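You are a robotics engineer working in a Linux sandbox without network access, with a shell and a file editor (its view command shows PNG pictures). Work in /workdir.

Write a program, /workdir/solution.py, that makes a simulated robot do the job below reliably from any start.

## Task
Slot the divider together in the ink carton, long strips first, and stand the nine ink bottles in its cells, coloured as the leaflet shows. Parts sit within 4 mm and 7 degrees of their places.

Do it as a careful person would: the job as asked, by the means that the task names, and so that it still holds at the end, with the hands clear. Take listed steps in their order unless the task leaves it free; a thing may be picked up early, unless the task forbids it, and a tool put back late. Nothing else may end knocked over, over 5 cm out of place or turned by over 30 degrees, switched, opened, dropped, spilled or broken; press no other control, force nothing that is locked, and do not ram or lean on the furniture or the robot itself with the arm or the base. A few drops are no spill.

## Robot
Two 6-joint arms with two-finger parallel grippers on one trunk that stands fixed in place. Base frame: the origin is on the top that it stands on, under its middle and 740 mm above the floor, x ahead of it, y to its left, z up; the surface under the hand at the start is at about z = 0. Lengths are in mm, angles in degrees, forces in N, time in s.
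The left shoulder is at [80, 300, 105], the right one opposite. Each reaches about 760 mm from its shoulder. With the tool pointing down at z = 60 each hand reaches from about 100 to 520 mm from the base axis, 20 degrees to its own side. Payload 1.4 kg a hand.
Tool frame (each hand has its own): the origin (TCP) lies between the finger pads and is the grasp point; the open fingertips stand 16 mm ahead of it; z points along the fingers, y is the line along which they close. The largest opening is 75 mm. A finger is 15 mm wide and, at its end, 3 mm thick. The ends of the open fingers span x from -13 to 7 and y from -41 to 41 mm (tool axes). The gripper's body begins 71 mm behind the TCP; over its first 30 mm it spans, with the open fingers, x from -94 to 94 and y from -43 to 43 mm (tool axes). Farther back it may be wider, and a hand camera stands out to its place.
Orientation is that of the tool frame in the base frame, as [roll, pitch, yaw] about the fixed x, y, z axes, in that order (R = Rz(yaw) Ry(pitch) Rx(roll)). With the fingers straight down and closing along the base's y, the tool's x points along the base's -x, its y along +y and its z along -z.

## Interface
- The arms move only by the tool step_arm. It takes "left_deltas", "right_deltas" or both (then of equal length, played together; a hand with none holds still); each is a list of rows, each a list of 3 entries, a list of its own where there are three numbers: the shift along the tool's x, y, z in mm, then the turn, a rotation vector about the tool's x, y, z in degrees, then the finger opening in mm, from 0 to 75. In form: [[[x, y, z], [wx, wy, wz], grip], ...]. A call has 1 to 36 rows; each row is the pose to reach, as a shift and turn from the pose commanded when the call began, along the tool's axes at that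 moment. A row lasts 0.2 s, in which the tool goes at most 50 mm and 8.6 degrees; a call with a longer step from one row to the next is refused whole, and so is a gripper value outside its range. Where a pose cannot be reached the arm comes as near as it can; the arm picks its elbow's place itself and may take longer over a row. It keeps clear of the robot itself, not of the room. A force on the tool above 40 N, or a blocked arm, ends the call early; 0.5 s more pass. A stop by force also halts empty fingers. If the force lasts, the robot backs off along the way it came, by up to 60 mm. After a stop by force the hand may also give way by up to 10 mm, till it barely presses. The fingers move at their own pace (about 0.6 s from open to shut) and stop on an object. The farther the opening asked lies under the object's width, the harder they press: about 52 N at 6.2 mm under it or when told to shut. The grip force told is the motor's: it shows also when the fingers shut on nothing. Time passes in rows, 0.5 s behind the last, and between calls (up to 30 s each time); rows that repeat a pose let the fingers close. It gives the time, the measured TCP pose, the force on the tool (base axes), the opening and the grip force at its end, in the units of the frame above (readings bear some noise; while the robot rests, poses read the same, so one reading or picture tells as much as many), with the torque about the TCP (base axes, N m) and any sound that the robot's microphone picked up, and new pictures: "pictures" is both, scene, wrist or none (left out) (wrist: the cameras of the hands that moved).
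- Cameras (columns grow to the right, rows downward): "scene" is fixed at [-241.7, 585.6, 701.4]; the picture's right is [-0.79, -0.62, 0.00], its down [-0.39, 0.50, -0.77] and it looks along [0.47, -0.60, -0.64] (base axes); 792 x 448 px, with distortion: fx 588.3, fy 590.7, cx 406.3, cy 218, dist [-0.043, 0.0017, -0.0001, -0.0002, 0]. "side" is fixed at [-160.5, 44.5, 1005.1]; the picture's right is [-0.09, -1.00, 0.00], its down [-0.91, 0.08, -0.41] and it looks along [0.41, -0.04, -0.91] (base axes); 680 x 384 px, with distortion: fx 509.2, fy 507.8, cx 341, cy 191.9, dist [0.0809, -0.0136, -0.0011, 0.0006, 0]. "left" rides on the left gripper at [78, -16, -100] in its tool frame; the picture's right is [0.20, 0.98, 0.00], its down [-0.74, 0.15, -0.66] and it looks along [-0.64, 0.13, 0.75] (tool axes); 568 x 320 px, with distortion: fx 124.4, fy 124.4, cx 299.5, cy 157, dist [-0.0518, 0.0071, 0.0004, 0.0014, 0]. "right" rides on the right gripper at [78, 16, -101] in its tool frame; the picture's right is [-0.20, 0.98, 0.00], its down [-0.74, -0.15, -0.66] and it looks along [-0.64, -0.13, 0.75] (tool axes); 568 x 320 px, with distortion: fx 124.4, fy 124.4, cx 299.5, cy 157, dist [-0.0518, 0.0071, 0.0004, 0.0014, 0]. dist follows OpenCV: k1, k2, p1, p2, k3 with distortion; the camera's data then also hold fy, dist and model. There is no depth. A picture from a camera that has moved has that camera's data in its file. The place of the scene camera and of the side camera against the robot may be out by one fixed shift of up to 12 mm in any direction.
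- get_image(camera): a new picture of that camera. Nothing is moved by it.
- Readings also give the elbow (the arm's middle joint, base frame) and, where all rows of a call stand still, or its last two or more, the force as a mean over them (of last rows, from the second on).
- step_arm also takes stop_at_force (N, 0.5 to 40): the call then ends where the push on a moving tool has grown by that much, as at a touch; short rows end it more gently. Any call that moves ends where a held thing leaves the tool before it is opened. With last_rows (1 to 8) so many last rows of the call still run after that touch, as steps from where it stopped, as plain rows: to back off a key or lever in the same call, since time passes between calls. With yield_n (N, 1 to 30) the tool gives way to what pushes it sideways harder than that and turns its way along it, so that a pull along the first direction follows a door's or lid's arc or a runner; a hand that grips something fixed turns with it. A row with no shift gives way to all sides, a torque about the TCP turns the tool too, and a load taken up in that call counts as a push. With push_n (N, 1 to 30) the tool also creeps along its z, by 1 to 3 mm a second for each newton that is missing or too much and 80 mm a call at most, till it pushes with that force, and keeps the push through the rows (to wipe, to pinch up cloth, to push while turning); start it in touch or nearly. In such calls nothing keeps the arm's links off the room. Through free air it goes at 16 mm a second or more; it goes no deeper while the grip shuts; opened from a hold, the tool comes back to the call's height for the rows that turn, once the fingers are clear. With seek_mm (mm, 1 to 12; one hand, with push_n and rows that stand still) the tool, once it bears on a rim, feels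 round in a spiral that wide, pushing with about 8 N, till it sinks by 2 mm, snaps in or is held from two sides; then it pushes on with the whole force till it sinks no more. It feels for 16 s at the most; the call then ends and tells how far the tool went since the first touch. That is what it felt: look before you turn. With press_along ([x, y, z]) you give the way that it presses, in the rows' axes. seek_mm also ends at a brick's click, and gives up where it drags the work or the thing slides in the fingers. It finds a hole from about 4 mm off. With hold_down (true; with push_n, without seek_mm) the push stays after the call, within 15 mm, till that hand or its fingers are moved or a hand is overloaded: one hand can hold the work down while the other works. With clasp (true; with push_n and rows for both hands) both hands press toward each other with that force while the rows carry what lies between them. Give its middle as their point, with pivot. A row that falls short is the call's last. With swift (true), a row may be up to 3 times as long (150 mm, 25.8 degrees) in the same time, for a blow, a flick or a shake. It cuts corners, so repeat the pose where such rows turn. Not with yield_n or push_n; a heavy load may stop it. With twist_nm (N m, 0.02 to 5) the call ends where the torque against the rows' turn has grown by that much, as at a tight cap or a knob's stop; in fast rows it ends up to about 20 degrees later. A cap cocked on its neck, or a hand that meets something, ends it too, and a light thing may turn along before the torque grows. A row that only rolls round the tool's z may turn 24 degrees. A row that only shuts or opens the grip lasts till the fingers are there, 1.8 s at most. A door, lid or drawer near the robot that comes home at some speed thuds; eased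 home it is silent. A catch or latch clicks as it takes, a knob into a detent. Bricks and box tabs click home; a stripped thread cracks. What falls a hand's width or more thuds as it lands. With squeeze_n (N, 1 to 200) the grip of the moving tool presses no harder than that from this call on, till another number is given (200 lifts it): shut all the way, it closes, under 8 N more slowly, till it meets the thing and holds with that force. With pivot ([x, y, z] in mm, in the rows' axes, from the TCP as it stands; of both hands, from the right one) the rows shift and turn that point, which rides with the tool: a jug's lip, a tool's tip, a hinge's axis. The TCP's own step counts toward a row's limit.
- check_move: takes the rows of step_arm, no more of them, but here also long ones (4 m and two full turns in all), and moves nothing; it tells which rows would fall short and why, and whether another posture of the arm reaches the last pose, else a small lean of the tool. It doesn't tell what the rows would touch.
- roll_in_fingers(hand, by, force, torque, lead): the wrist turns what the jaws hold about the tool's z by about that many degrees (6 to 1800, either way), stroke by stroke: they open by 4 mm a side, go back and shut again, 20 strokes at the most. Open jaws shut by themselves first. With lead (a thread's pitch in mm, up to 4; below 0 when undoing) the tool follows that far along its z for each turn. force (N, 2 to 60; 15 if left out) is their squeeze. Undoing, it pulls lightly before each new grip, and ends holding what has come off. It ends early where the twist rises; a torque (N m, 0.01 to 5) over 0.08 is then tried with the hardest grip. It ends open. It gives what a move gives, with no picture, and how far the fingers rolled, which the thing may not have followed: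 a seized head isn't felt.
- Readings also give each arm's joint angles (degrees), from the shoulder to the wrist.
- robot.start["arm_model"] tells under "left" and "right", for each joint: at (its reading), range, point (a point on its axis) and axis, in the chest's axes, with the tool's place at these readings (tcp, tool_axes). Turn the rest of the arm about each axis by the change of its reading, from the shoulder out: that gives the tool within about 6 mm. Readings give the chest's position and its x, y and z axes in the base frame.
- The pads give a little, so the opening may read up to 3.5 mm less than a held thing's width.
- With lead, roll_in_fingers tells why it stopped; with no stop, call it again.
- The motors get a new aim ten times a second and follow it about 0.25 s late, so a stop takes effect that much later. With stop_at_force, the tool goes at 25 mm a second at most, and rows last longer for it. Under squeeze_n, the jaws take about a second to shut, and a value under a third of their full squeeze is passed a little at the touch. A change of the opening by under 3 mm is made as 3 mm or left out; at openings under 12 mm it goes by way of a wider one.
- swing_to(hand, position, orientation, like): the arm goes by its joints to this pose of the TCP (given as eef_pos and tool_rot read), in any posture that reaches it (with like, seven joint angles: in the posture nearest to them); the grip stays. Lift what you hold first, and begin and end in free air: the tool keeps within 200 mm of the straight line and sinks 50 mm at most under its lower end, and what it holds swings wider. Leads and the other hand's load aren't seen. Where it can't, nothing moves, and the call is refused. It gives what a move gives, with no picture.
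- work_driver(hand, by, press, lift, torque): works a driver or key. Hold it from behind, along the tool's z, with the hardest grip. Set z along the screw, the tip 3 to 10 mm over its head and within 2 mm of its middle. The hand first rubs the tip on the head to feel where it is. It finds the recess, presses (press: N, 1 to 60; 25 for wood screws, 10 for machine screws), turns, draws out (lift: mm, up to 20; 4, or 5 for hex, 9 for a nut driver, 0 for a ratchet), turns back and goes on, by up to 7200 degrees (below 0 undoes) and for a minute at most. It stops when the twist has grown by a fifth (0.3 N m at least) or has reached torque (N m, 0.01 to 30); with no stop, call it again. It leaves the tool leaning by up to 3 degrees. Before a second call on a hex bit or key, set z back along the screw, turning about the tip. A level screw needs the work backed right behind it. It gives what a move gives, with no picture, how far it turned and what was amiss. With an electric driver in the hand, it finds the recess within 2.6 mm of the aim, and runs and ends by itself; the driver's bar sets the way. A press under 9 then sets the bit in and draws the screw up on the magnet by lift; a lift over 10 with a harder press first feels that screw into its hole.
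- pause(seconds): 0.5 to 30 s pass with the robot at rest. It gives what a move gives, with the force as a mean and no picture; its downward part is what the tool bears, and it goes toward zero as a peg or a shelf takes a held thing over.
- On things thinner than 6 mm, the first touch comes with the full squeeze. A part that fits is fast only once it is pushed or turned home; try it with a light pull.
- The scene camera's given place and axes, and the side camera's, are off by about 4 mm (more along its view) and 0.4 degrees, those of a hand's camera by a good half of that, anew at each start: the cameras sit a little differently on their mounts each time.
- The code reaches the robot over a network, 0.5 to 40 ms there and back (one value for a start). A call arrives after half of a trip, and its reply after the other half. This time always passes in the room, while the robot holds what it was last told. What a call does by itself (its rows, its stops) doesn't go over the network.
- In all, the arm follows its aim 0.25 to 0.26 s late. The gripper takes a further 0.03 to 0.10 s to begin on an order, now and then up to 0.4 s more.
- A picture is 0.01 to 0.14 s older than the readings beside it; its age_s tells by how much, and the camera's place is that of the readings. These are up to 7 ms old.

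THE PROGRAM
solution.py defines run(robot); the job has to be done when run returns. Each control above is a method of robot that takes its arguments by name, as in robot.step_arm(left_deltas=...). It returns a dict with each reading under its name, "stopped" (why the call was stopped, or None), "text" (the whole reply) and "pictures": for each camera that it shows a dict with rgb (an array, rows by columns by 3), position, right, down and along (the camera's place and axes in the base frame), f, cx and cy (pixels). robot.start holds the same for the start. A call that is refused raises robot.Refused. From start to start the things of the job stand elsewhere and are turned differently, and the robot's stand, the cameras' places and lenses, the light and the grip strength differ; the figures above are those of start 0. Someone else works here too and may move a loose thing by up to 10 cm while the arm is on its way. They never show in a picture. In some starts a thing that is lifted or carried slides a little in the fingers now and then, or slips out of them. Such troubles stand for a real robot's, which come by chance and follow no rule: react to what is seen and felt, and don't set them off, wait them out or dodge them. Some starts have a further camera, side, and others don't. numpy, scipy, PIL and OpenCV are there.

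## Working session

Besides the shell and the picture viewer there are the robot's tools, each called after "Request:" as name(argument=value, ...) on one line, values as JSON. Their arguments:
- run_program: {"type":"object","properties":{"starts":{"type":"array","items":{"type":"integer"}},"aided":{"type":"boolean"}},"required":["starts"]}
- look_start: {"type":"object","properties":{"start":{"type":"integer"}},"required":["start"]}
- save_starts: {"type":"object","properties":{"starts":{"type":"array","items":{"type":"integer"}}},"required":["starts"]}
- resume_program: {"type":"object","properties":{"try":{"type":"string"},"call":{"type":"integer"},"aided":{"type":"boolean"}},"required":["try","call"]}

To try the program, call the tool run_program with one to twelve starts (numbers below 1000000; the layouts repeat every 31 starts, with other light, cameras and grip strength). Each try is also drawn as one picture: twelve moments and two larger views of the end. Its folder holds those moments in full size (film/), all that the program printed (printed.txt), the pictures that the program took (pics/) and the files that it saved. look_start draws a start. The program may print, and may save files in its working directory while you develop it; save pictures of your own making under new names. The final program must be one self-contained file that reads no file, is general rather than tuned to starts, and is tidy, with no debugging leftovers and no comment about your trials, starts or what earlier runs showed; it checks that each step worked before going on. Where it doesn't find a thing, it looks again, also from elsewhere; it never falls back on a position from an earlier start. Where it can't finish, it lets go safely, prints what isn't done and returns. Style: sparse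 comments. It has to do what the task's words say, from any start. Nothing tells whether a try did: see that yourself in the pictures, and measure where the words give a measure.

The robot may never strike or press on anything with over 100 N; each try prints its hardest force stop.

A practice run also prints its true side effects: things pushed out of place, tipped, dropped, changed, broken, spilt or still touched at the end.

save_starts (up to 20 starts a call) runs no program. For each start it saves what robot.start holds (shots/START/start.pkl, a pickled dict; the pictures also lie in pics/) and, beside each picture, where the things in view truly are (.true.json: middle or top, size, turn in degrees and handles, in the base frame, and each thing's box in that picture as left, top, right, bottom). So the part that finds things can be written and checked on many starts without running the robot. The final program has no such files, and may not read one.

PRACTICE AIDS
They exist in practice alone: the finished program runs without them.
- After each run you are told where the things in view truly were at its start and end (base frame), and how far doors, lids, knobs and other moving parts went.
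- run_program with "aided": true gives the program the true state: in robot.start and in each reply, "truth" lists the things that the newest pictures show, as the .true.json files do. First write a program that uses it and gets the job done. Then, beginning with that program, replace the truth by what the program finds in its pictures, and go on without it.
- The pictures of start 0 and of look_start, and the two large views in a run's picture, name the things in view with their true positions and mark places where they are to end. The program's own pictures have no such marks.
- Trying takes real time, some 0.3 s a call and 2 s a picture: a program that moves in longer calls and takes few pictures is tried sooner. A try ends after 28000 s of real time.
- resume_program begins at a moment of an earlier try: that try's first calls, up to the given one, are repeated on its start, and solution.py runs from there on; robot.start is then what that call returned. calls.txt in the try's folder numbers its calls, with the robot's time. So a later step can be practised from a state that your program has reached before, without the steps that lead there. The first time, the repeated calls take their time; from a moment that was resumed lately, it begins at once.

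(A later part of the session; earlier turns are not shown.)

```bash
cd /workdir/dev; (PYTHONPATH=.:$PYTHONPATH nohup python /tmp/t5.py 5 > /tmp/t5_5.txt 2>&1 &); cat src/03_vision.py
```

```text
# ---------------------------------------------------------------- vision

# Hues as log(R/G) and log(B/G).
HUES = {"table": (-0.38, -0.10), "card": (0.14, -0.26), "pale": (-0.03, 0.0), "line": (-0.5, 0.6),
        "red": (1.2, 0.0), "green": (-0.95, -0.47), "blue": (-0.62, 0.68), "yellow": (0.14, -1.4)}
LUMA = np.array([0.299, 0.587, 0.114])
CHROMA = np.array([[1.0, -0.2], [-1.0, -0.2], [0.0, 0.4]])
Fit = namedtuple("Fit", "frame information support count")


class View:
    """One picture with its lens, its given place and how well each pixel matches each hue."""

    def __init__(self, picture):
        self.rgb = np.asarray(picture["rgb"], np.float32)
        self.focal = np.array([picture["f"], picture.get("fy", picture["f"])])
        self.centre = np.array([picture["cx"], picture["cy"]]) - 0.5
        self.dist = np.asarray(picture.get("dist", np.zeros(5)), float)
        self.frame = np.eye(4)
        axes = np.array([picture["right"], picture["down"], picture["along"]]).T
        self.frame[:3, :3], self.frame[:3, 3] = Rotation.from_matrix(axes).as_matrix(), picture["position"]
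        self.in_front = []
        self._maps = {}
        logs = np.log(cv2.GaussianBlur(self.rgb, (0, 0), 0.8) + 4)
        chroma = logs[..., [0, 2]] - logs[..., [1]]
        table = np.linalg.norm(chroma - HUES["table"], axis=-1) < 0.17
        self.cast, self.level = np.zeros(2), np.median(logs)
        if table.mean() > 0.03:
            self.cast, self.level = np.median(chroma[table], 0) - HUES["table"], np.median(logs[table])
        self.chroma, self.light = (chroma - self.cast).astype(np.float32), logs.mean(-1)

    def match(self, hue):
        if hue not in self._maps:
            self._maps[hue] = np.clip(self._match(hue), 0, 1).astype(np.float32)
        return self._maps[hue]

    def _match(self, hue):
        a, b = self.chroma[..., 0], self.chroma[..., 1]
        if hue.startswith("not "):
            return 1 - self.match(hue[4:])
        if hue == "line":
            return (b - a + 0.3) / 0.4
        if hue == "paper":
            return self.match("pale") * np.clip((self.light - self.level) / 0.35, 0, 1)
        if hue == "print":
            return 1 - self.match("paper") - self.match("table")
        if hue == "ink":
            return np.max([self.match(ink) for ink in INKS], 0)
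        aim = np.array(HUES[hue])
        if hue in INKS:
            base = np.array(HUES["table" if hue == "green" else "card" if hue == "yellow" else "pale"])
            way = aim - base
            along = ((a - base[0]) * way[0] + (b - base[1]) * way[1]) / (way @ way)
            across = abs((a - base[0]) * way[1] - (b - base[1]) * way[0]) / (way @ way)
            return np.clip((along - 0.25) / 0.3, 0, 1) * np.clip(2 - across / np.maximum(0.28 * along, 0.01), 0, 1)
        if hue == "card":
            a, b = a - np.clip(a - aim[0], 0, 0.15), b - np.clip(b - aim[1], -0.25, 0)
        return 1.7 - np.hypot(a - aim[0], b - aim[1]) / 0.13

    def project(self, points):
        """Pixels of points given in the camera's frame; far off for those that it cannot see."""
        depth = points[..., 2]
        x, y = points[..., 0] / np.maximum(depth, 1e-3), points[..., 1] / np.maximum(depth, 1e-3)
        k1, k2, p1, p2, k3 = self.dist
        limit = 1.5 * np.sum((np.array(self.rgb.shape[1::-1]) * 0.6 / self.focal) ** 2)
        r = np.minimum(x * x + y * y, limit)
        gain = 1 + r * (k1 + r * (k2 + r * k3))
        pixels = np.stack([x * gain + 2 * p1 * x * y + p2 * (r + 2 * x * x),
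                           y * gain + p1 * (r + 2 * y * y) + 2 * p2 * x * y], -1) * self.focal + self.centre
        return np.where((r < limit)[..., None], pixels, -1e4)

    def inside(self, pixels, margin=0):
        height, width = self.rgb.shape[:2]
        return ((pixels >= margin) & (pixels <= np.array([width, height]) - 1 - margin)).all(-1)

    def read(self, image, pixels):
        flat = pixels.reshape(-1, 2).astype(np.float32)
        padded = np.zeros((-(-len(flat) // 1024) * 1024 + 1024, 2), np.float32)
        padded[:len(flat)] = flat
        out = cv2.remap(image, padded.reshape(-1, 1024, 2), None, cv2.INTER_LINEAR)
        return out.reshape((-1,) + image.shape[2:])[:len(flat)].reshape(pixels.shape[:-1] + image.shape[2:])

    def visible(self, points):
        """Whether points in the camera's frame are in the picture and clear of known things in front."""
        return self.inside(self.project(points), 1) & (cast(np.zeros(3), points, self.in_front)[0] > 1)


def swatches(model, eye, fineness=18):
    """Points on and just round a model as the eye sees it, grouped by the hue that they should show."""
    anchors = model.edges(eye).points
    middle = (anchors.min(0) + anchors.max(0)) / 2
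    radius = np.linalg.norm(anchors - middle, axis=1).max() * 1.15 + 10
    forward = unit(middle - eye)
    across = unit(np.cross(forward, [0.6, 0.8, 0.0] if abs(forward[2]) > 0.9 else EZ))
    steps = grid(*[np.linspace(-radius, radius, 2 * fineness)] * 2)
    rays = middle - eye + steps[:, :1] * across + steps[:, 1:] * np.cross(forward, across)
    length, which, _ = cast(eye, rays, model.solids)
    halo = cast(eye, rays, placed(model.solids, np.eye(4), 10.0))[0]
    rim = (which < 0) & np.isfinite(halo)
    groups = {"not " + model.solids[0].hue: eye + rays[rim] * halo[rim, None]}
    hues = np.array([s.hue for s in model.solids] + [""])[which]
    for hue in sorted(set(hues) - {""}):
        groups[hue] = eye + rays[hues == hue] * length[hues == hue, None]
    stripes = anchors[model.edges(eye).kinds == STRIPE]
    stripes = stripes[cast(eye, stripes - eye, model.solids)[0] > 0.995]
    if len(stripes) > 20:
        groups["line"] = stripes[::2]
    return groups


def scores(view, groups, frame, shifts):
    """Mean match of the groups for each shift along the table; hidden points count as unsure."""
    to_camera = inverse(view.frame)
    moves = (np.c_[shifts, np.zeros(len(shifts))] @ to_camera[:3, :3].T).astype(np.float32)
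    total, weight = np.zeros(len(shifts)), 0.0
    for hue, points in groups.items():
        points = apply(to_camera @ frame, points).astype(np.float32)
        share = 0.4 if hue in ("line", "pale") else 1.0
        clear = cast(np.zeros(3), points, view.in_front)[0] > 1
        pixels = view.project(points[clear] + moves[:, None])
        inside = view.inside(pixels)
        unsure = 0.3 * (len(points) - inside.sum(1)) + 1e-3
        matched = (view.read(view.match(hue), pixels) * inside).sum(1)
        total += share * (matched + 0.4 * unsure) / (inside.sum(1) + unsure)
        weight += share
    return total / weight


def search(view, sample, guess, reach, swing, step):
    """The best x, y and yaw for a thing on the table near a guess; sample(eye) gives its swatches."""
    (x, y, yaw), best, turn = guess, 0.0, 10 * DEG
    for _ in range(3):
        count = np.ceil(np.broadcast_to(reach, 2) / step)
        shifts = grid(*[np.arange(-n, n + 1) * step for n in count])
        options = []
        for angle in yaw + np.arange(-round(swing / turn), round(swing / turn) + 1) * turn:
            trial = on_table(x, y, angle)
            score = scores(view, sample(apply(inverse(trial), view.frame[:3, 3])), trial, shifts)
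            options.append((score.max(), angle, *(shifts[score.argmax()] + [x, y])))
        best, yaw, x, y = max(options)
        reach, step, swing, turn = step * 1.2, step / 2.5, min(swing, turn * 0.8), turn / 2.5
    return np.array([x, y, yaw]), best


def blobs(view, hue, z, size, least, most):
    """Places over the table, at height z, where a hue fills a patch of the given size."""
    xs, ys = np.arange(-120, 740, 5.0), np.arange(-860, 620, 5.0)
    points = np.c_[grid(xs, ys), np.full(len(xs) * len(ys), z)]
    plan = view.read(view.match(hue), view.project(apply(inverse(view.frame), points))).reshape(len(xs), len(ys))
    plan = cv2.GaussianBlur(plan, (0, 0), size / 15)
    peaks = np.flatnonzero((plan == maximum_filter(plan, int(size / 5) + 3)) & (plan > least))
    return points[peaks[np.argsort(-plan.flat[peaks])[:most]], :2]


Marks = namedtuple("Marks", "points pixels normals strides kinds hues scales")


def sort_edges(view, model, frame):
    """The model's edge points that show, each with its kind and its normal in the picture.

    An outline parts its owner's hue from another one, and its normal points away from the owner.
    """
    eye = inverse(frame)[:3, 3]
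    points, tangents, spans, kinds, owners = model.edges(eye)
    seen = apply(frame, points)
    pixels = view.project(seen)
    sideways = unit(np.cross(points - eye, tangents))
    along = view.project(apply(frame, points + tangents)) - pixels
    normals = unit(along)[:, ::-1] * [-1, 1]
    scale = np.sum((view.project(apply(frame, points + sideways)) - pixels) * normals, -1)
    scale = np.where(abs(scale) < 1e-3, 1e-3, scale)
    probes = points[:, None] + (sideways / scale[:, None])[:, None] * np.array([-2.2, -0.5, 0.5, 2.2])[:, None]
    which = cast(eye, probes - eye, model.solids)[1]
    names = np.array([s.hue for s in model.solids] + [""])
    hues, own = names[owners], names[which] == names[owners][:, None]
    outline = (own[:, 1] != own[:, 2]) & (own[:, 0] == own[:, 1]) & (own[:, 2] == own[:, 3])
    keep = np.choose(kinds, [outline, own.all(1), np.linalg.norm(along, axis=1) > 0.45,
                             (which == owners[:, None]).all(1)])
    keep &= (cast(eye, points - eye, model.solids)[0] > 0.992) & view.visible(seen) & view.inside(pixels, 3)
    normals = np.where(((kinds == BRINK) | own[:, 2])[:, None], -normals, normals)
    strides = unit(along) * np.clip(np.linalg.norm(along, axis=1) * spans, 1.0, 11.0)[:, None]
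    return Marks(*[a[keep] for a in (points, pixels, normals, strides, kinds, hues, abs(scale))])


def find_edges(view, marks, reach):
    """How far along its normal each edge truly lies, in pixels, and the weight of that finding."""
    steps = np.arange(-reach - 5, reach + 5.01, 0.5)
    ramp = np.linspace(-1, 1, 15)
    trend = np.linalg.qr(np.vander(ramp, 3))[0]
    places = (marks.pixels[:, None, None] + steps[:, None, None] * marks.normals[:, None, None]
              + ramp[:, None] * marks.strides[:, None, None])
    patch = view.read(view.rgb, places) / np.exp(view.level)
    response, gate = np.zeros((len(places), len(steps))), np.ones((len(places), len(steps)))

    def smoothed(values, sigma, shift=0.0):
        kernel = np.exp(-0.5 * ((steps[:, None] + shift - steps) / sigma) ** 2)
        return np.einsum("ts,ns...->nt...", kernel / kernel.sum(1, keepdims=True), values)

    # The cameras blur colour more than brightness, so each edge is placed by one of the two alone.
    light, tint = patch @ LUMA, patch.mean(2) @ CHROMA
    darkening = -np.gradient(smoothed(light.mean(2), 0.5), 0.5, axis=1)
    way = unit(smoothed(tint, 1.0, 3.0) - smoothed(tint, 1.0, -3.0))
    change = np.sum(np.gradient(smoothed(tint, 1.0), 0.5, axis=1) * way, -1)
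    for hue in set(marks.hues):
        rows = np.flatnonzero((marks.hues == hue) & (marks.kinds <= BRINK))
        if not len(rows):
            continue
        match = view.read(view.match(hue), places[rows]).mean(2) if hue else np.ones((len(rows), len(steps)))
        inner, outer = smoothed(match, 0.7, -2.5), smoothed(match, 0.7, 2.5)
        outline = marks.kinds[rows, None] == OUTLINE
        response[rows] = np.where(outline & (hue != "pale"), change[rows] / 0.04, darkening[rows] / 0.09)
        gate[rows] = np.clip(np.where(outline, inner - outer, smoothed(match, 0.7, 1.0)) * 2.5, 0, 1)
    rows = marks.kinds == STRIPE
    blue = patch[rows].mean(2) @ [-1, 0, 1]
    response[rows] = (smoothed(blue, 0.7) - np.maximum(smoothed(blue, 0.7, -3), smoothed(blue, 0.7, 3)) * (reach > 3)
                      - smoothed(blue, 3.0) * (reach <= 3)) / 0.2
    for row in np.flatnonzero(marks.kinds == FLUTES):
        shades = np.log(light[row] + 0.25)
        ripple = (shades - shades @ trend @ trend.T).var(1)
        energy = np.sqrt(smoothed(ripple[None], max(marks.scales[row] * 1.2, 0.8))[0])
        response[row] = (energy - np.percentile(energy, 25)) / 0.07
    window = np.exp(-0.5 * (steps / (1.5 * reach)) ** 2) * (abs(steps) <= reach)
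    peak, rows = (response * gate * window).argmax(1).clip(3, len(steps) - 4), np.arange(len(places))
    strength = (response * gate)[rows, peak]
    peak += np.stack([response[rows, peak + k] for k in range(-2, 3)]).argmax(0) - 2
    left, top, right = (response[rows, peak + k] for k in (-1, 0, 1))
    offsets = steps[peak] + 0.25 * np.clip((left - right) / np.minimum(left + right - 2 * top, -1e-6), -2, 2)
    found = (strength > 0.22) & (top >= np.maximum(left, right)) & (abs(offsets) < reach)
    return offsets, np.clip(strength, 0, 1) ** 2 * found * np.array([1.0, 1.0, 0.5, 2.0])[marks.kinds]


def fit(view, model, guess, spread, start=None, reaches=(7, 5, 3, 2, 1.5, 1.5)):
    """Refines a thing's frame, as the camera has it, by the edges in the picture.

    spread is the covariance of the guess, in the thing's axes.
    """
    prior, frame = np.linalg.inv(spread), guess if start is None else start
    information, support, count = np.zeros((6, 6)), 0.0, 0
    probe = np.diag([0.1] * 3 + [0.001] * 3)
    for reach in reaches:
        marks = sort_edges(view, model, frame)
        if len(marks.points) < 8:
            return Fit(frame, np.zeros((6, 6)), 0.0, 0)
        offsets, weights = find_edges(view, marks, reach)
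        slopes = np.stack([np.sum((view.project(apply(nudged(frame, d), marks.points)) - marks.pixels)
                                  * marks.normals, -1) / d.sum() for d in probe], -1)
        step, away = np.zeros(6), between(guess, frame)
        for tolerance in np.array([3, 2, 1.5, 1, 1, 1]) * max(reach / 4, 0.5):
            trust = weights / (1 + ((offsets - slopes @ step) / tolerance) ** 2) ** 2 / max(reach / 3, 0.5) ** 2
            information = slopes.T @ (slopes * trust[:, None])
            step = np.linalg.solve(information + prior, slopes.T @ (trust * offsets) - prior @ away)
        frame = nudged(frame, step)
        good = (weights > 0) & (abs(offsets - slopes @ step) < 0.8)
        support, count = np.average(good, weights=np.array([1.0, 0.001, 0.3, 1.0])[marks.kinds]), int(good.sum())
    return Fit(frame, information, support, count)


def shades(view, points):
    """Brightness along rows of points in the camera's frame, less its slow changes."""
    light = np.log(view.read(view.rgb @ LUMA.astype(np.float32), view.project(points.astype(np.float32))) + 4)
    return light - gaussian_filter1d(light, 4.0)


def top_edge(length, across):
    along = np.arange(1.0, length - 1, 0.8) - length / 2
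    return grid(across, along, [STRIP_HEIGHT / 2])[:, [1, 0, 2]].reshape(len(across), -1, 3)


def zigzag(view, length, frame):
    """How clearly a strip's fluted top edge shows within a few mm of the frame."""
    points = top_edge(length, np.arange(-4.5, 4.6, 0.5))
    seen = apply(frame, points)
    pixels = view.project(seen[9])
    clear = view.visible(seen[9] * 0.99) & (np.linalg.norm(np.gradient(pixels, axis=0), axis=1) > 0.36)
    if clear.sum() < 30:
        return 0.0
    light = shades(view, seen)
    ripple = (light[4:] - light[:-4]) * clear
    wave = ripple * np.exp(2j * np.pi * points[0, :, 0] / FLUTE_PITCH)
    tuned = 2 * abs(gaussian_filter1d(wave, 10.0)) ** 2 / gaussian_filter1d(clear + 1e-6, 10.0)
    return (tuned[:, clear].sum(1) / (gaussian_filter1d(ripple ** 2, 10.0)[:, clear] + 0.002).sum(1)).max()


class Flutes:
    """The pattern on a held strip's top edge; it tells how the strip has slid between the fingers."""

    def __init__(self, view, kind, frame):
        points = top_edge(kind.span, [-1.3, 0, 1.3])
        self.points = points[:, view.visible(apply(frame, points[1]))]
        self.pattern = shades(view, apply(frame, self.points))

    def patterns(self, view, frames, clear):
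        seen = np.einsum("nij,rkj->nrki", frames[:, :3, :3], self.points) + frames[:, None, None, :3, 3]
        return unit((shades(view, seen) * clear).reshape(len(frames), -1))

    def find(self, view, frame, pinch):
        """The strip's frame near a guess, turning about the pinch point, and how well the pattern matches there."""
        clear = view.visible(apply(frame, self.points[1]))
        pattern, best = unit((self.pattern * clear).ravel()), np.zeros(3)
        # A short stretch of the pattern matches in many places, so it takes more to be believed.
        doubt = max(0.02, 1.2 / max(clear.sum(), 1))
        for step, counts in [(1.0, (7, 8, 16)), (0.25, (4, 4, 4))]:
            moves = best + grid(*[np.arange(-n, n + 1) for n in counts]) * step * [1.0, 1.5, 1.5]
            frames = np.tile(np.eye(4), (len(moves), 1, 1))
            frames[:, :3, :3] = Rotation.from_rotvec(moves[:, 2:] * DEG * EY).as_matrix()
            frames[:, :3, 3] = pinch + moves[:, :1] * EX + moves[:, 1:2] * EZ - frames[:, :3, :3] @ pinch
            frames = frame @ frames
            batches = np.array_split(frames, len(frames) // 300 + 1)
            match = np.concatenate([self.patterns(view, batch, clear) @ pattern for batch in batches])
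            k = (match - doubt * np.sqrt(np.linalg.norm(moves, axis=1))).argmax()
            best = moves[k]
        return frames[k], match[k]


class Outline:
    """A held bottle's outline; it tells how the bottle has slid between the fingers."""

    def __init__(self, view, kind, frame):
        self.model = kind.model
        spread = np.diag(limits((2, 1, 2), (0.7, 0.7, 0.01)) ** 2)
        found = fit(view, self.model, frame, spread, reaches=(3, 2, 1.5, 1.5))
        # The outline tells the distance poorly, so that is partly kept as it was before the grasp.
        before, after = (apply(each, BOTTLE_HEIGHT / 2 * EZ) for each in (frame, found.frame))
        self.offset = pose(0.6 * unit(before) * (unit(before) @ (before - after)) * (found.support > 0.55))

    def find(self, view, frame, pinch):
        pivot = np.r_[np.cross(pinch, EY), EY] * 3 * DEG
        spread = np.diag(limits((0.5, 0.4, 2.5), (0.3, 0.1, 0.01)) ** 2) + np.outer(pivot, pivot)
        found = fit(view, self.model, inverse(self.offset) @ frame, spread)
        return self.offset @ found.frame, found.support * (found.count >= 12)


def on_sheet(right, up):
    """Points of the leaflet; its origin is the middle of its lower edge, and x points behind it."""
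    right, up = grid(np.atleast_1d(right), np.atleast_1d(up)).T
    return np.c_[up * np.sin(SHEET_LEAN), -right, up * np.cos(SHEET_LEAN)]


def leaflet_swatches(eye):
    rows = np.arange(20, 250, 32)
    return {"paper": np.vstack([on_sheet(np.arange(-200, 201, 25), [5, 13]), on_sheet([-204, 205], rows),
                                on_sheet([-100, 0, 101], rows[:6])]),
            "print": np.vstack([on_sheet([-160, -145, -55, -40, 45, 60], [55, 75, 170, 190]),
                                on_sheet([140, 155], [165, 185])]),
            "ink": CHART,
            "table": on_sheet(np.arange(-200, 201, 25), 0) - 8 * EX}


def read_chart(view, frame):
    """The inks of the leaflet's view from above, row by row from the top left, and how clear they are."""
    shifts = on_sheet(*[np.arange(-16, 17, 2)] * 2)
    points = CHART[:, None] + on_sheet([-4, 0, 4], [-4, 0, 4])
    pixels = view.project(apply(inverse(view.frame) @ frame, shifts[:, None, None] + points))
    matches = np.stack([view.read(view.match(ink), pixels).mean(-1) for ink in INKS], -1)
    ranked = np.sort(matches, -1)
    margins = ranked[..., -1] - ranked[..., -2]
    best = (margins.mean(1) + margins.min(1)).argmax()
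    return tuple(INKS[k] for k in matches[best].argmax(1)), margins[best].min()


CHART = np.vstack([on_sheet(150 + 29.5 * np.array([-1, 0, 1]), 70 + 26.5 * row) for row in (1, 0, -1)])
```

```bash
cd /workdir/dev; cat src/04_arm.py src/05_plan.py
```

```text
# ---------------------------------------------------------------- arms

# How far a joint trails its aim: a fixed part, and a part for each mm of the hand's lever.
FRICTION = np.array([0.36, 0.2, 0.85, 0.75, 0.8, 0.8]) * DEG
LOAD_FRICTION = np.array([0, 0.0026, 0, 0.003, 0, 0]) * DEG
SLACK = np.array([0.15, 0.03, 0.03, 0.05, 0.1, 0.13]) * DEG
SCATTER, LEAST_STEP = 0.2 * DEG, 0.25 * DEG
CARRY = np.radians([0.0, -25, 110, 75, 90, 0])
PARKED = CARRY - 25 * DEG * np.eye(6)[0]
JOINT_SETS = np.array(list(itertools.product((0, 1), repeat=6))[1:])


class Arm:
    """One arm: its kinematics, and moves that allow for the friction and play in its joints.

    A posture holds the true angles: the readings less the play, plus the estimated errors in value.
    """

    def __init__(self, robot, name):
        self.robot, self.name = robot, name
        model, chest = robot.start["arm_model"][name], np.array(robot.start["chest position"]) * EZ
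        self.real = np.linalg.norm(model["axis"], axis=1) > 0.5
        self.zero, self.limits = (np.radians(model[key])[self.real] for key in ("at", "range"))
        self.points = np.array(model["point"])[self.real] + chest
        self.axes = unit(np.array(model["axis"])[self.real])
        self.tcp = pose(np.array(model["tcp"]) + chest, rotvec(np.array(model["tool_axes"]).T))
        self.mount = inverse(self.tcp) @ View(robot.start["pictures"][name]).frame
        self.value, self.play, self.joints = np.zeros(6), np.zeros(6), self.zero
        self.lag = np.c_[np.zeros(6), np.ones(6)]
        self.lag_spread = np.tile(np.diag([0.2 * DEG, 0.15]) ** 2, (6, 1, 1))
        self.grip = self.opening = 75.0
        self.aim, self.aim_known = self.zero, False
        self.keep_clear, self.wariness = [], 0.0

    @property
    def posture(self):
        return self.joints - self.play + self.value

    @property
    def frame(self):
        return self.tool(self.posture)

    def camera(self, change=0.0):
        return self.tool(self.posture + change) @ self.mount

    def links(self, joints):
        """How each link has moved from the model's posture, for any number of postures."""
        angles = (np.asarray(joints) - self.zero)[..., None, None]
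        cross = np.cross(np.eye(3), self.axes[:, None])
        moves = np.zeros(angles.shape[:-2] + (4, 4))
        moves[..., :3, :3] = np.eye(3) + np.sin(angles) * cross + (1 - np.cos(angles)) * (cross @ cross)
        moves[..., :3, 3] = self.points - (moves[..., :3, :3] @ self.points[..., None])[..., 0]
        moves[..., 3, 3] = 1
        for k in range(1, 6):
            moves[..., k, :, :] = moves[..., k - 1, :, :] @ moves[..., k, :, :]
        return moves

    def tool(self, joints):
        return self.links(joints)[..., 5, :, :] @ self.tcp

    def pivots(self, links):
        return (links[..., :3, :3] @ self.points[..., None])[..., 0] + links[..., :3, 3]

    def slopes(self, links):
        """The TCP's shift and the tool's turn, in base axes, for a turn of each joint."""
        axes = (links[..., :3, :3] @ self.axes[..., None])[..., 0]
        levers = (links[..., 5:, :, :] @ self.tcp)[..., :3, 3] - self.pivots(links)
        return np.concatenate([np.cross(axes, levers), axes], -1).swapaxes(-1, -2)

    def solve(self, goals):
        """Postures for tool frames, and how far each is from a joint's stop (below 0 if out of reach)."""
        shape, goals = np.shape(goals)[:-2], np.reshape(goals, (-1, 4, 4))
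        joints = np.tile(np.radians([0.0, 10, 100, 60, 90, 0]), (len(goals), 1))
        away = goals[:, :2, 3] - 45 * goals[:, :2, 0] - 165 * goals[:, :2, 2] - self.points[0, :2]
        joints[:, 0] = np.arctan2(away[:, 1], away[:, 0]) * self.axes[0, 2]
        for _ in range(12):
            links = self.links(joints)
            tool = links[:, 5] @ self.tcp
            error = np.c_[goals[:, :3, 3] - tool[:, :3, 3], rotvec(goals[:, :3, :3] @ tool[:, :3, :3].swapaxes(1, 2))]
            miss = (abs(error) * [1, 1, 1, 200, 200, 200]).max(1)
            if miss.max() < 0.01:
                break
            step = np.linalg.solve(self.slopes(links) + 1e-9 * np.eye(6), error[..., None])[..., 0]
            step /= np.maximum(abs(step[:, :5]).max(1, keepdims=True) / 0.5, 1)
            joints = np.clip(joints + step, *(self.limits + [-0.2, 0.2]).T)
        return joints.reshape(shape + (6,)), np.where(miss < 0.1, self.room(joints), -1.0).reshape(shape)

    def room(self, postures):
        """The least angle left to a stop, to a stretched elbow or to a straight wrist."""
        low = np.maximum(self.limits[:, 0], np.radians([-180, -180, 22, -180, 30, -180]))
        high = np.minimum(self.limits[:, 1], np.radians([180, 180, 165, 180, 150, 180]))
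        return np.minimum(postures - self.value - low, high - postures + self.value).min(-1)

    def note(self, reply):
        joints = np.radians(reply[self.name + "_joint angles"])[self.real]
        miss = reply[self.name + "_eef_pos"] - self.tool(joints)[:3, 3]
        joints += np.linalg.pinv(self.slopes(self.links(joints))[:3]) @ miss
        self.play = np.clip(self.play + joints - self.joints, -SLACK, SLACK)
        self.joints, self.opening = joints, reply[self.name + "_grip_width"]

    def restate_aim(self):
        """Rows count from the commanded pose, which is known again only after a swing."""
        frame = self.tool(self.joints)
        angles = Rotation.from_matrix(frame[:3, :3]).as_euler("xyz", degrees=True)
        like = np.zeros(len(self.real))
        like[self.real] = np.degrees(self.joints)
        self.aim, self.aim_known = self.joints, True
        with contextlib.suppress(self.robot.Refused):
            self.note(self.robot.swing_to(hand=self.name, position=frame[:3, 3].tolist(),
                                          orientation=angles.tolist(), like=like.tolist()))
        self.lag[:, 0] = 0

    def send(self, aims, **options):
        aims = np.vstack([self.aim, np.clip(aims, *(self.limits + [0.003, -0.003]).T)])
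        strides = [between(*self.tool(pair)) / limits(44, 7.5) for pair in zip(aims, aims[1:])]
        counts = [int(np.linalg.norm(stride.reshape(2, 3), axis=1).max()) + 1 for stride in strides]
        aims = np.vstack([np.linspace(a, b, n + 1)[1:] for a, b, n in zip(aims, aims[1:], counts)])
        for first in range(0, len(aims), 22):
            batch = aims[first:first + 22]
            steps = [between(self.tool(self.aim), frame) for frame in self.tool(batch)]
            rows = [[step[:3].tolist(), np.degrees(step[3:]).tolist(), float(self.grip)] for step in steps]
            reply = self.robot.step_arm(**{self.name + "_deltas": rows}, pictures="none", **options)
            self.aim = batch[-1]
            self.note(reply)
            cramped = "would meet" in reply["text"]
            self.wariness = min(self.wariness + 5 * cramped, 20)
            if reply["stopped"] or cramped:
                self.aim, self.aim_known = self.joints, False
                raise Failed(reply["stopped"] or "the %s arm is too near the robot itself" % self.name)
            if abs(self.aim - self.joints).max() > 5 * DEG:
                self.aim_known = False
                raise Failed("the %s arm is held back" % self.name)

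    def follow(self, path, pace, learn=False):
        """Goes through the postures at no more than pace mm a row, leading each joint by its lag."""
        path = np.vstack([self.posture, path])
        dense = np.vstack([np.linspace(a, b, 12, endpoint=False) for a, b in zip(path, path[1:])] + [path[-1:]])
        frames = self.tool(dense)
        steps = np.array([between(a, b) for a, b in zip(frames, frames[1:])])
        turn = np.clip(pace / 2, 1, 6) * DEG
        rows = np.maximum(np.linalg.norm(steps[:, :3], axis=1) / pace, np.linalg.norm(steps[:, 3:], axis=1) / turn)
        rows = np.r_[0, np.cumsum(rows + 1e-9)]
        speeds = np.ones(int(np.ceil(rows[-1])))
        if len(speeds) > 2:
            speeds = np.r_[0.4, speeds, 0.4]
        at = np.cumsum(speeds) / speeds.sum() * rows[-1]
        sag, gain = self.lag.T
        resting = (self.aim + self.joints + sag) / 2
        aims, way, last = [], np.zeros(6), path[0]
        for goal in np.stack([np.interp(at, rows, angles) for angles in dense.T], -1):
            friction = FRICTION + LOAD_FRICTION * abs(self.slopes(self.links(goal))[2])
            moved = abs(goal - last) > 0.1 * DEG
            way, last = np.where(moved, np.sign(goal - last), way), np.where(moved, goal, last)
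            aims.append(np.where(way, goal - self.value + sag + way * (gain * friction + SLACK), resting))
        self.send(np.array(aims))
        self.lag_spread[:, 0, 0] += (0.04 * DEG) ** 2 + min(0.02 * abs(path[-1] - path[0])[:4].max(), 0.2 * DEG) ** 2
        self.log = (path[0], path[-1], way, moved, len(aims), learn) #DEV
        if learn:
            self.learn_lag(way * moved * friction)

    def learn_lag(self, friction):
        for k in np.flatnonzero(friction):
            share, spread = np.array([1.0, friction[k]]), self.lag_spread[k]
            gain = spread @ share / (share @ spread @ share + SCATTER ** 2)
            self.lag[k] += gain * np.clip(self.aim[k] - self.joints[k] - share @ self.lag[k], -3 * SCATTER, 3 * SCATTER)
            self.lag_spread[k] = spread - np.outer(gain, share @ spread)

    def steer(self, goal, carried, tolerance, tries=8, learn=True):
        """Brings a frame that rides with the tool to the goal, moving only the joints that are worth it."""
        def error(change):
            return between(goal, self.tool(self.posture + change) @ carried) / tolerance

        for _ in range(tries):
            miss = error(0.0)
            if abs(miss).max() < 1:
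                break
            slopes = np.stack([error(d) - miss for d in np.eye(6) * 1e-3], -1) * 1e3 * JOINT_SETS[:, None]
            steps = -np.linalg.pinv(slopes) @ miss
            steps = np.sign(steps) * np.maximum(abs(steps), LEAST_STEP) * JOINT_SETS
            left = (miss + (slopes @ steps[..., None])[..., 0]) ** 2
            blur = ((slopes * SCATTER) ** 2).sum(-1)
            self.follow([self.posture + steps[(left + left ** 2 + blur).sum(1).argmin()]], 6.0, learn)
        return abs(error(0.0)).max()

    def set_grip(self, opening, **options):
        """Takes any push out of the arm first, so that it does not spring as the fingers move."""
        self.send(np.array([self.joints + self.lag[:, 0]] * 2))
        self.grip = opening
        self.send(np.array([self.aim] * 2), **options)

# ---------------------------------------------------------------- planning

# How the top of a lift may give way toward the arm: the angle, the height that it pivots about, and its cost.
LEANS = [(0, 0, 0), (5 * DEG, 0, 0.13), (12 * DEG, 0, 0.3), (25 * DEG, 0, 0.65), (20 * DEG, 170, 1.1),
         (2 * DEG, -600, 0.4), (3 * DEG, -800, 0.8)]


def hand_spheres(arm, opening):
    """The hand as spheres (x, y, z, radius) in the tool frame."""
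    rows = [(x, side * (opening + thick) / 2, z, thick / 2) for side in (-1, 1) for z, thick, xs in [
        (14, 4, (5, -3)), (6, 4, (5, -4, -11)), (-3, 5, (4, -7, -18)), (-13, 7, (4, -11, -26)),
        (-25, 12, (1, -19, -38)), (-38, 17, (-1, -25, -50)), (-52, 24, (-5, -30, -55, -78))] for x in xs]
    rows += [(x, y, -77, 15) for x in (-81, -56, -31, -7) for y in (-29, 0, 29)]
    rows += [(-45, 0, -110, 35), (-45, 0, -160, 48), (15, 0, -100, 22), (52, 0, -105, 22)]
    return np.array(rows + [(91, 19 * np.sign(arm.mount[1, 3]), -115, 24)], float)


def body(arm, postures, spheres):
    """Centres and radii of the spheres that ride with the tool, then of the forearm's and the upper arm's."""
    links = arm.links(postures)
    tool, pivots = links[..., 5, :, :] @ arm.tcp, arm.pivots(links)
    hand = spheres[:, :3] @ tool[..., :3, :3].swapaxes(-1, -2) + tool[..., None, :3, 3]
    limbs = [np.linspace(pivots[..., k, :], pivots[..., k - 1, :], count, endpoint=k == 2, axis=-2)
             for k, count in [(4, 2), (3, 5), (2, 8)]]
    return np.concatenate([hand] + limbs, -2), np.r_[spheres[:, 3], np.full(15, 45.0)]


def gap_to(solids, centres, radii):
    """The least gap between a set of spheres and the solids."""
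    low, high = centres.reshape(-1, 3).min(0), centres.reshape(-1, 3).max(0)
    corners, gap = grid(*zip(low, high)), np.full(centres.shape[:-2], 60.0)
    for solid in solids:
        normals, offsets = solid.planes[:, :3].T, solid.planes[:, 3]
        if (corners @ normals + offsets).min(0).max() < 80:
            gap = np.minimum(gap, ((centres @ normals + offsets).max(-1) - radii).min(-1))
    return gap


def arm_bulk(arm, posture):
    centres, radii = body(arm, posture, hand_spheres(arm, arm.opening))
    points = centres[:, None] + radii[:, None, None] * grid(*[(-0.75, 0.75)] * 3)
    return [hull(points[part].reshape(-1, 3)) for part in (np.s_[:-15], np.s_[-15:-12], np.s_[-13:-7], np.s_[-8:])]


def robot_bulk(arm, other):
    """The room that the robot keeps clear for both feet and for the other, parked arm."""
    own, far = (pose(each.points[0] * [1, 1, 0]) for each in (arm, other))
    plate, shoulder = box((-45, -116, 0), (45, 116, 64)), hull(np.vstack([ring(80, 0, 8), ring(80, 150, 8)]))
    return placed([plate], own) + placed([plate, shoulder], far) + placed(arm_bulk(other, PARKED), np.eye(4), 10.0)


def clearance(arm, postures, spheres, solids):
    """The least gap to the solids and to the robot itself, which goes by the joints' readings, for each posture."""
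    centres, radii = body(arm, postures - arm.value, spheres)
    hand, upper = centres[..., :len(spheres), :], centres[..., None, -8:, :]
    own = np.linalg.norm(hand[..., None, :] - upper, axis=-1) - np.r_[np.full(7, 35), 58] - spheres[:, 3:]
    own = np.minimum(own.min((-1, -2)), gap_to(arm.keep_clear, centres[..., :-3, :], radii[:-3])) - arm.wariness
    return np.minimum(own, gap_to(solids, *body(arm, postures, spheres)))


def grasp(point, tilt):
    """A thing's frame in the tool's, if the fingers meet that point of it, swung toward its x by tilt."""
    return inverse(pose(point, (0, np.pi - tilt, 0)) @ pose((-1, 0, -8)))


def column(arm, frame, heights, lean):
    """A thing's frames as it is lifted straight up; above the third height it leans toward the arm."""
    outward = unit((frame[:3, 3] - arm.points[0]) * [1, 1, 0])
    pivot, frames = frame[:3, 3] + lean[1] * EZ, []
    for height in heights:
        angle = lean[0] * max(height - heights[2], 0) / (heights[-1] - heights[2])
        frames.append(pose(pivot + height * EZ, np.cross(outward, EZ) * angle) @ pose(-pivot) @ frame)
    return np.array(frames)


def rate(arm, frames, carried, opening, load, solids):
    """The cost of each run of frames, infinite where the arm cannot hold a thing so.

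    The first three frames of a run are close work and need more room; the load must be clear in the rest.
    """
    postures, room = arm.solve(frames @ inverse(carried))
    room = np.minimum(room[:, :3].min(1) - 1.5 * DEG, room.min(1))
    costs, usable = np.full(len(frames), np.inf), np.flatnonzero(room > 1 * DEG)
    if len(usable):
        gaps = clearance(arm, postures[usable], hand_spheres(arm, opening), solids).min(1)
        upper = frames[usable, 3:]
        if upper.size and load is not None:
            centres = load[:, :3] @ upper[..., :3, :3].swapaxes(-1, -2) + upper[..., None, :3, 3]
            gaps = np.minimum(gaps, gap_to(solids, centres, load[:, 3]).min(1) + 3)
        strain = abs(postures[usable, 0, 4:] - CARRY[4:]) @ [1.0, 0.25] + 3 * np.exp(-room[usable] / (3 * DEG))
        costs[usable] = np.where(gaps > -1.5, strain + 5 * np.exp(-gaps / 4) + 2 * np.maximum(1 - gaps, 0), np.inf)
    return costs


def best_columns(arm, seats, heights, *hold):
    """For each of a thing's frames, the cheapest way to lift it from there, and that cost."""
    frames = np.array([[column(arm, seat, heights, lean) for lean in LEANS] for seat in seats])
    costs = rate(arm, frames.reshape(-1, len(heights), 4, 4), *hold).reshape(len(seats), -1)
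    costs += [lean[2] for lean in LEANS]
    stretch = max(np.linalg.norm((seats[0][:3, 3] - arm.points[0])[:2]) - 400, 0) / 200
    return frames[np.arange(len(seats)), costs.argmin(1)], costs.min(1) + stretch


def route(arm, goal, spheres, solids):
    """Postures that lead to the goal, drawing in and up on the way as far as is needed."""
    def drawn(posture, share):
        return posture + share * (CARRY - posture) * [0, 1, 1, 1, 1, 0]

    start, options = arm.posture, []
    for first, second, late in itertools.product((0, 0.3, 0.6, 1), (0, 0.3, 0.6, 1), (0, 1)):
        path = np.array([start, drawn(start, first), drawn(goal, second), goal])
        if late:
            path[1:3, 5] = 0
        dense = np.concatenate([np.linspace(a, b, n) for a, b, n in zip(path, path[1:], (8, 20, 8))])
        gaps = clearance(arm, dense, spheres, solids)
        length = abs(np.diff(path, axis=0)).max(1).sum()
        options.append((np.mean(np.exp(-np.maximum(gaps, -30) / 10)) + 0.02 * length, gaps.min(), gaps[0], path[1:]))
    _, least, first, path = min(options, key=lambda option: option[0])
    if least < min(first, 2.0) - 0.5:
        raise Failed("no clear way for the %s arm" % arm.name)
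    return path
```

```bash
cd /workdir/dev; cat src/06_scene.py
```

```text
# ---------------------------------------------------------------- what stands where

BOTTLES = {ink: BottleModel(ink) for ink in INKS}
BOTTLE_BULK = [hull(np.vstack([ring(21.5, 0, 8), ring(21.5, 50, 8), ring(15.2, 61, 8)])),
               hull(np.vstack([ring(15.2, 0, 8), ring(15.2, BOTTLE_HEIGHT, 8)]))]
TABLE = box((-900, -1500, -100), (1500, 1500, 0))
POLE = [hull(np.vstack([ring(55, 0, 8), ring(55, 85, 8)])), hull(np.vstack([ring(38, 0, 8), ring(32, 900, 8)]))]
# How a bottle may come to rest on or against the carton and the stand: its middle's height, and its slope in degrees.
ATTITUDES = {"carton": [(66, 0), (63, 27), (63, -27), (63, 55), (57, -50), (44, 90), (44, -90), (87, 90),
                        (40, 40), (40, -40)],
             "stand": [(42, 0), (61, 90), (30, 22), (30, -22)]}
LEAFLET_BULK = [hull(np.vstack([on_sheet([-215, 215], [0, 300]), on_sheet([-215, 215], 0) + 140 * EX]))]


class Thing:
    """Something that stands on the table; value holds its x, y and yaw.

    doubt is how far off these may be when it is first seen, and jitter how far they may creep between looks.
    """

    doubt, jitter = np.array([60, 60, 15 * DEG]), np.array([1, 1, 0.5 * DEG])

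    def __init__(self, name, model, value):
        self.name, self.model, self.value, self.contents = name, model, np.array(value, float), []
        self.votes, self.score, self.lost = 0, 0.0, False

    @property
    def frame(self):
        return self.frame_at(self.value)

    @property
    def round(self):
        return self.name in INKS

    def frame_at(self, value):
        return on_table(*value)

    def bulk(self):
        return placed(BOTTLE_BULK if self.name in INKS else self.model.solids + self.contents, self.frame)

    def seek(self, view, reach, swing, step=6.0):
        """The value near its own that the picture suits best, and how well."""
        attitude = self.frame_at(np.r_[0, 0, 0, self.value[3:]])

        def sample(eye):
            groups = swatches(self.model, apply(inverse(attitude), eye))
            return {hue: apply(attitude, points) for hue, points in groups.items()}

        place, score = search(view, sample, self.value[:3], reach, 0 if self.round else swing, step)
        return np.r_[place, self.value[3:]], score


class Fallen(Thing):
    """A bottle that has fallen; value holds its middle's x and y, its cap's heading, its height and its slope."""

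    round, jitter = False, np.array([1.5, 1.5, DEG, 0.2, 0.2 * DEG])

    def __init__(self, ink, place, heading=0.0, height=BOTTLE_RADIUS, slope=0.0):
        super().__init__(ink, BOTTLES[ink], [*place, heading, height, slope])
        self.doubt = np.r_[Thing.doubt, (0.5, 0.5 * DEG) if height == BOTTLE_RADIUS else (10, 12 * DEG)]

    def frame_at(self, value):
        x, y, heading, height, slope = value
        return on_table(x, y, heading) @ pose(height * EZ, (np.pi / 2 - slope) * EY) @ pose(-BOTTLE_HEIGHT / 2 * EZ)


def standing(ink, place):
    return Thing(ink, BOTTLES[ink], [*place, 0])


class FixedCamera:
    """value holds the shift and turn of its true place from the given one."""

    def __init__(self, name, picture):
        self.name, self.given, self.value = name, View(picture).frame, np.zeros(6)


def nearest(things, place, reach):
    distances = {thing: np.linalg.norm(thing.value[:2] - place) for thing in things}
    return min((thing for thing in things if distances[thing] < reach), key=distances.get, default=None)


class Scene:
    """One Kalman filter over the things' places, the arms' joint errors and the fixed cameras' errors."""

    def __init__(self, robot):
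        self.robot, self.rows, self.spread = robot, {}, np.zeros((0, 0))
        self.arms = [Arm(robot, name) for name in ("left", "right")]
        self.cameras = [FixedCamera(name, picture) for name, picture in robot.start["pictures"].items()
                        if name not in ("left", "right")]
        for arm, other in (self.arms, self.arms[::-1]):
            arm.keep_clear = robot_bulk(arm, other)
            self.add(arm, np.radians([1.5, 2, 2, 2, 2, 1.5]))
        for camera in self.cameras:
            self.add(camera, [7.0] * 3 + [0.4 * DEG] * 3)
        self.pictured = {arm: arm.joints for arm in self.arms}
        self.mounts = {arm: [] for arm in self.arms}
        self.things, self.carton, self.stand, self.views, self.upset = [], None, None, [], False
        self.leaflet, self.leaflet_score, self.charts = None, 0.0, Counter()

    @property
    def bottles(self):
        return [thing for thing in self.things if thing.name in INKS]

    @property
    def chart_known(self):
        return max(self.charts.values(), default=0) > 1

    def add(self, member, sigmas):
        self.rows[member] = len(self.spread) + np.arange(len(sigmas))
        self.spread = np.pad(self.spread, (0, len(sigmas)))
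        self.loosen(member, sigmas)

    def loosen(self, member, sigmas):
        self.spread[self.rows[member], self.rows[member]] += np.square(sigmas)

    def look(self, eye):
        reply = self.robot.get_image(camera=eye.name)
        view = View(reply["pictures"][eye.name])
        view.eye, view.hand = eye, []
        view.room = POLE + [solid for arm in self.arms if arm is not eye for solid in arm_bulk(arm, arm.posture)]
        if eye in self.arms:
            eye.opening = reply.get(eye.name + "_grip_width", eye.opening)
            self.reply = reply #DEV
            if eye.opening > 70:
                self.find_fingers(view, eye)
            links = eye.posture - eye.value
            view.place = lambda value: eye.tool(links + value) @ eye.mount
            view.hand = placed(hand_solids(eye.opening), inverse(eye.mount), 2.0)
            view.joints = eye.joints
        else:
            view.place = functools.partial(nudged, eye.given)
        self.prepare(view)
        return view

    def find_fingers(self, view, arm):
        """Sets the camera's place on the hand by where it sees the open fingers."""
        spread = np.diag([3.0] * 3 + [0.001] * 3) ** 2
        found = fit(view, finger_model(75.0), inverse(arm.mount), spread, reaches=(4, 3, 2, 1.5))
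        if found.support > 0.55:
            self.mounts[arm].append(inverse(found.frame)[:3, 3])
            arm.mount[:3, 3] = np.median(self.mounts[arm], 0)

    def prepare(self, view, *subjects):
        """Brings the view's place up to date, and lists what may hide the subjects in it."""
        view.frame = view.place(view.eye.value)
        solids = view.room + [solid for thing in self.things for solid in
                              (placed(thing.contents, thing.frame, 1.5) if thing in subjects else thing.bulk())]
        if self.leaflet is not None:
            solids += placed(LEAFLET_BULK, self.leaflet)
        view.in_front = view.hand + placed(solids, inverse(view.frame))

    def fit_thing(self, view, thing, start, spread):
        """The fit, how unlikely it is, and the filter's change and new spread with it."""
        def relative(change):
            return inverse(view.place(view.eye.value + change[:6])) @ thing.frame_at(thing.value + change[6:])

        rows = np.r_[self.rows[view.eye], self.rows[thing]]
        guess = relative(np.zeros(len(rows)))
        slopes = np.stack([between(guess, relative(d)) for d in np.eye(len(rows)) * 1e-4], -1) * 1e4
        pixel = np.linalg.norm(guess[:3, 3]) / view.focal[0]
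        noise = pixel * np.repeat([0.2, (0.7 if thing.name in INKS else 0.15) * DEG], 3)
        expected = slopes @ spread[np.ix_(rows, rows)] @ slopes.T + np.diag(noise ** 2)
        found = fit(view, thing.model, guess, expected, inverse(view.frame) @ thing.frame_at(start))
        prior, away = np.linalg.inv(expected), between(guess, found.frame)
        gain = spread[:, rows] @ slopes.T @ prior
        gained = expected - np.linalg.inv(prior + found.information)
        return found, away @ prior @ away, gain @ away, spread - gain @ gained @ gain.T

    def observe(self, view, thing, start, least):
        """Fits the thing's model to the picture and takes the result in; False if it does not fit."""
        if view.eye in self.arms and view.joints is not self.pictured[view.eye]:
            # The links flex by a share of the joints' travel.
            self.loosen(view.eye, np.hypot(0.05 * DEG, 0.012 * (view.joints - self.pictured[view.eye])))
            self.pictured[view.eye] = view.joints
        self.prepare(view, thing)
        moved = self.spread.copy()
        moved[self.rows[thing], self.rows[thing]] += thing.doubt ** 2
        for spread in (self.spread, moved):
            found, surprise, change, spread = self.fit_thing(view, thing, start, spread)
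            self.last = found, surprise #DEV
            if found.support >= least and found.count >= 12 and surprise < 30:
                self.spread, thing.lost = spread, False
                for member, rows in self.rows.items():
                    member.value = member.value + change[rows]
                self.prepare(view)
                return True
        return False

    def enter(self, view, thing, least):
        """Takes a newly seen thing in, if its model fits."""
        self.add(thing, thing.doubt)
        if not self.observe(view, thing, thing.value, least):
            del self.rows[thing]
            return False
        self.things.append(thing)
        return True

    def forget(self, thing):
        self.things = [other for other in self.things if other is not thing]

    def discover(self, views, name, model, swing, least):
        """Takes the carton or the stand in from the view that shows it best."""
        options = []
        for view in views:
            self.prepare(view)
            for place in blobs(view, "card", 30, 110, 0.3, 3):
                pixel = np.linalg.norm(view.frame[:3, 3] - [*place, 0]) / view.focal[0]
                if pixel < 4.5 and not nearest([thing for thing in (self.carton, self.stand) if thing], place, 100):
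                    thing = Thing(name, model, [*place, 0])
                    thing.value, score = thing.seek(view, 45, swing, 9.0)
                    options.append((score - 0.03 * pixel, view, thing))
        for score, view, thing in sorted(options, key=lambda option: -option[0]):
            if score > 0.56 and self.enter(view, thing, least):
                return thing
        return None

    def locate(self, view, thing, reaches):
        """Looks for a known thing in ever wider rounds about its place, and takes it in if it is there."""
        for reach in reaches:
            self.prepare(view, thing)
            start, score = thing.seek(view, reach, reach / 3 * DEG) if reach else (thing.value, 1.0)
            # Fewer edges will do where a wide search by hue comes back to the same place.
            stays = reach > 100 and score > 0.7 and np.linalg.norm((start - thing.value)[:2]) < 15
            least = (0.55 if thing.name in INKS else 0.62) - 0.17 * stays
            if score > 0.5 and self.observe(view, thing, start, least):
                return True
        return False

    def spot_leaflet(self, view):
        view.frame, view.in_front = view.place(view.eye.value), []
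        place, score = search(view, leaflet_swatches, (480, -80, 0), (170, 480), 10 * DEG, 8.0)
        chart, margin = read_chart(view, on_table(*place))
        margin *= max(Counter(chart).values()) < 7
        if score + 0.15 * margin > max(self.leaflet_score, 0.75):
            self.leaflet, self.leaflet_score = on_table(*place), score + 0.15 * margin
        if score > 0.6 and margin > 0.1:
            self.charts[chart] += margin

    def fallen(self, view, ink, place):
        """The fallen bottle that best explains a patch of ink which shows over this place, if any does."""
        def merit(option):
            spread = np.diag(limits(8, (10, 10, 0.01)) ** 2)
            found = fit(view, option.model, inverse(view.frame) @ option.frame, spread)
            return option.score + 0.25 * found.support + 0.03 * (option.value[3] == BOTTLE_RADIUS)

        eye, options = view.frame[:3, 3], []
        attitudes = [(thing, *each) for thing in (self.carton, self.stand) if self.over(thing, place, 35)
                     for each in ATTITUDES[thing.name]]
        for thing, height, slope in attitudes + [(None, BOTTLE_RADIUS, 0)]:
            option = Fallen(ink, place + (place - eye[:2]) * (60 - height) / (eye[2] - 60), 0.0, height, slope * DEG)
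            option.value, option.score = option.seek(view, 36, np.pi * (abs(slope) < 90))
            middle, leaning = option.value[:2], abs(slope) % 90 and height <= 40
            possible = self.over(thing, middle, 30 if leaning else 8) if thing else True
            possible &= height > 40 or not self.over(self.carton, middle, 0)
            axis = apply(inverse(view.frame) @ option.frame, np.outer([8, 24, 40, 56, 72], EZ))
            if possible and option.score > (0.74 if height > 40 else 0.8) and self.seated(view, ink, axis).mean() < 0.7:
                options.append(option)
        self.last_options = [(o, merit(o)) for o in options] #DEV
        return max(options, key=merit, default=None)

    def seated(self, view, ink, points):
        """Whether the lines of sight to points in the camera's frame meet bottles of this ink in their cells."""
        solids = [solid for thing in self.things for solid in placed(thing.contents, thing.frame, 2.0)
                  if solid.hue == ink]
        return cast(np.zeros(3), points, placed(solids, inverse(view.frame)))[1] >= 0

    def spot_bottles(self, view):
        """Finds the bottles in view, and drops those that are plainly no longer there."""
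        seen = [bottle for bottle in self.bottles if not bottle.round and self.locate(view, bottle, (0,))]
        for ink in INKS:
            self.prepare(view)
            for place in blobs(view, ink, 60, 30, 0.4, 10):
                known = [bottle for bottle in self.bottles if bottle.name == ink]
                self.prepare(view, nearest([bottle for bottle in known if bottle not in seen], place, 80))
                point = apply(inverse(view.frame), [(*place, 60)])
                if view.visible(point * 0.9 if self.upset else point).all() and not self.seated(view, ink, point).any():
                    seen.append(self.spot_bottle(view, ink, place, known, seen))
        for bottle in sorted(self.bottles, key=lambda bottle: bottle.score):
            bottle.votes = min(bottle.votes + 1, 2) if bottle in seen else bottle.votes - 2 * self.absent(view, bottle)
            twins = [other for other in self.bottles if other is not bottle and other.name == bottle.name]
            if bottle.votes <= 0 or nearest(twins, bottle.value[:2], 25):
                self.forget(bottle)

    def spot_bottle(self, view, ink, place, known, seen):
        found, hidden_by = standing(ink, place), view.in_front
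        if not self.over(self.carton, place, 0):
            found.value, found.score = found.seek(view, 36, 0)
        bottle = nearest(known, found.value[:2], 38)
        if bottle and bottle.round and bottle not in seen and found.score > (0.7 if self.upset else 0.55):
            if self.observe(view, bottle, found.value, 0.5):
                bottle.score = max(bottle.score, found.score)
                return bottle
        sharp = np.linalg.norm(view.frame[:3, 3] - [*place, 60]) < 3.2 * view.focal[0]
        if self.upset and sharp and found.score < 0.88:
            view.in_front = hidden_by
            other = self.fallen(view, ink, place)
            if other and other.score > found.score + 0.03:
                found, bottle = other, nearest(known, other.value[:2], 38)
        if bottle in seen and bottle or found.score <= max(0.66, bottle.score if bottle else 0):
            return None
        things = self.things
        self.forget(bottle)
        if self.enter(view, found, 0.55):
            return found
        self.things = things
        return None

    @staticmethod
    def over(thing, place, margin):
        half = (CARTON if thing and thing.name == "carton" else STAND)[:2] / 2
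        return bool(thing) and (abs(apply(inverse(thing.frame), [*place, 0])[:2]) < half + margin).all()

    def absent(self, view, bottle):
        """Whether the view shows the bottle's place well, and none of its ink there."""
        self.prepare(view, bottle)
        points = apply(inverse(view.frame) @ bottle.frame, np.vstack([ring(8, z, 4) for z in (50, 62, 74)]))
        clear = view.visible(points).all() and np.linalg.norm(points[0]) < 3.5 * view.focal[0]
        return clear and view.read(view.match(bottle.name), view.project(points)).mean() < 0.15

    def digest(self, views):
        self.views += views
        if not self.chart_known:
            for view in views:
                self.spot_leaflet(view)
        self.carton = self.carton or self.discover(views, "carton", carton_model(), 90 * DEG, 0.8)
        self.stand = self.stand or self.discover(views, "stand", stand_model(range(4)), 180 * DEG, 0.6)
        for view in views:
            for thing in filter(None, (self.carton, self.stand)):
                self.locate(view, thing, (120 if thing.lost else 60,))
            self.spot_bottles(view)

    def bare(self):
        """Places on the table, and how far round each the last survey showed it bare."""
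        xs, ys = np.arange(-40, 640, 10.0), np.arange(-800, 600, 10.0)
        places, votes = grid(xs, ys), 0.0
        for view in self.views:
            self.prepare(view)
            points = apply(inverse(view.frame), np.c_[places, np.zeros(len(places))])
            votes += view.visible(points) * (view.read(view.match("table"), view.project(points)) - 0.4)
        room = distance_transform_edt(np.pad((votes > 0).reshape(len(xs), len(ys)), 1))[1:-1, 1:-1]
        return places, 10 * room.ravel()

    def spots(self, arm):
        """Bare places in the arm's reach, the roomiest first."""
        places, room = self.bare()
        awkward = abs(np.linalg.norm(places - arm.points[0, :2], axis=1) - 340)
        remote, chosen = np.linalg.norm(places - self.carton.value[:2], axis=1), []
        for k in np.argsort(0.3 * awkward + 0.1 * remote - np.minimum(room, 90)):
            if room[k] > 45 and awkward[k] < 150 and all(np.linalg.norm(places[k] - other) > 70 for other in chosen):
                chosen.append(places[k])
        return chosen[:10]
```

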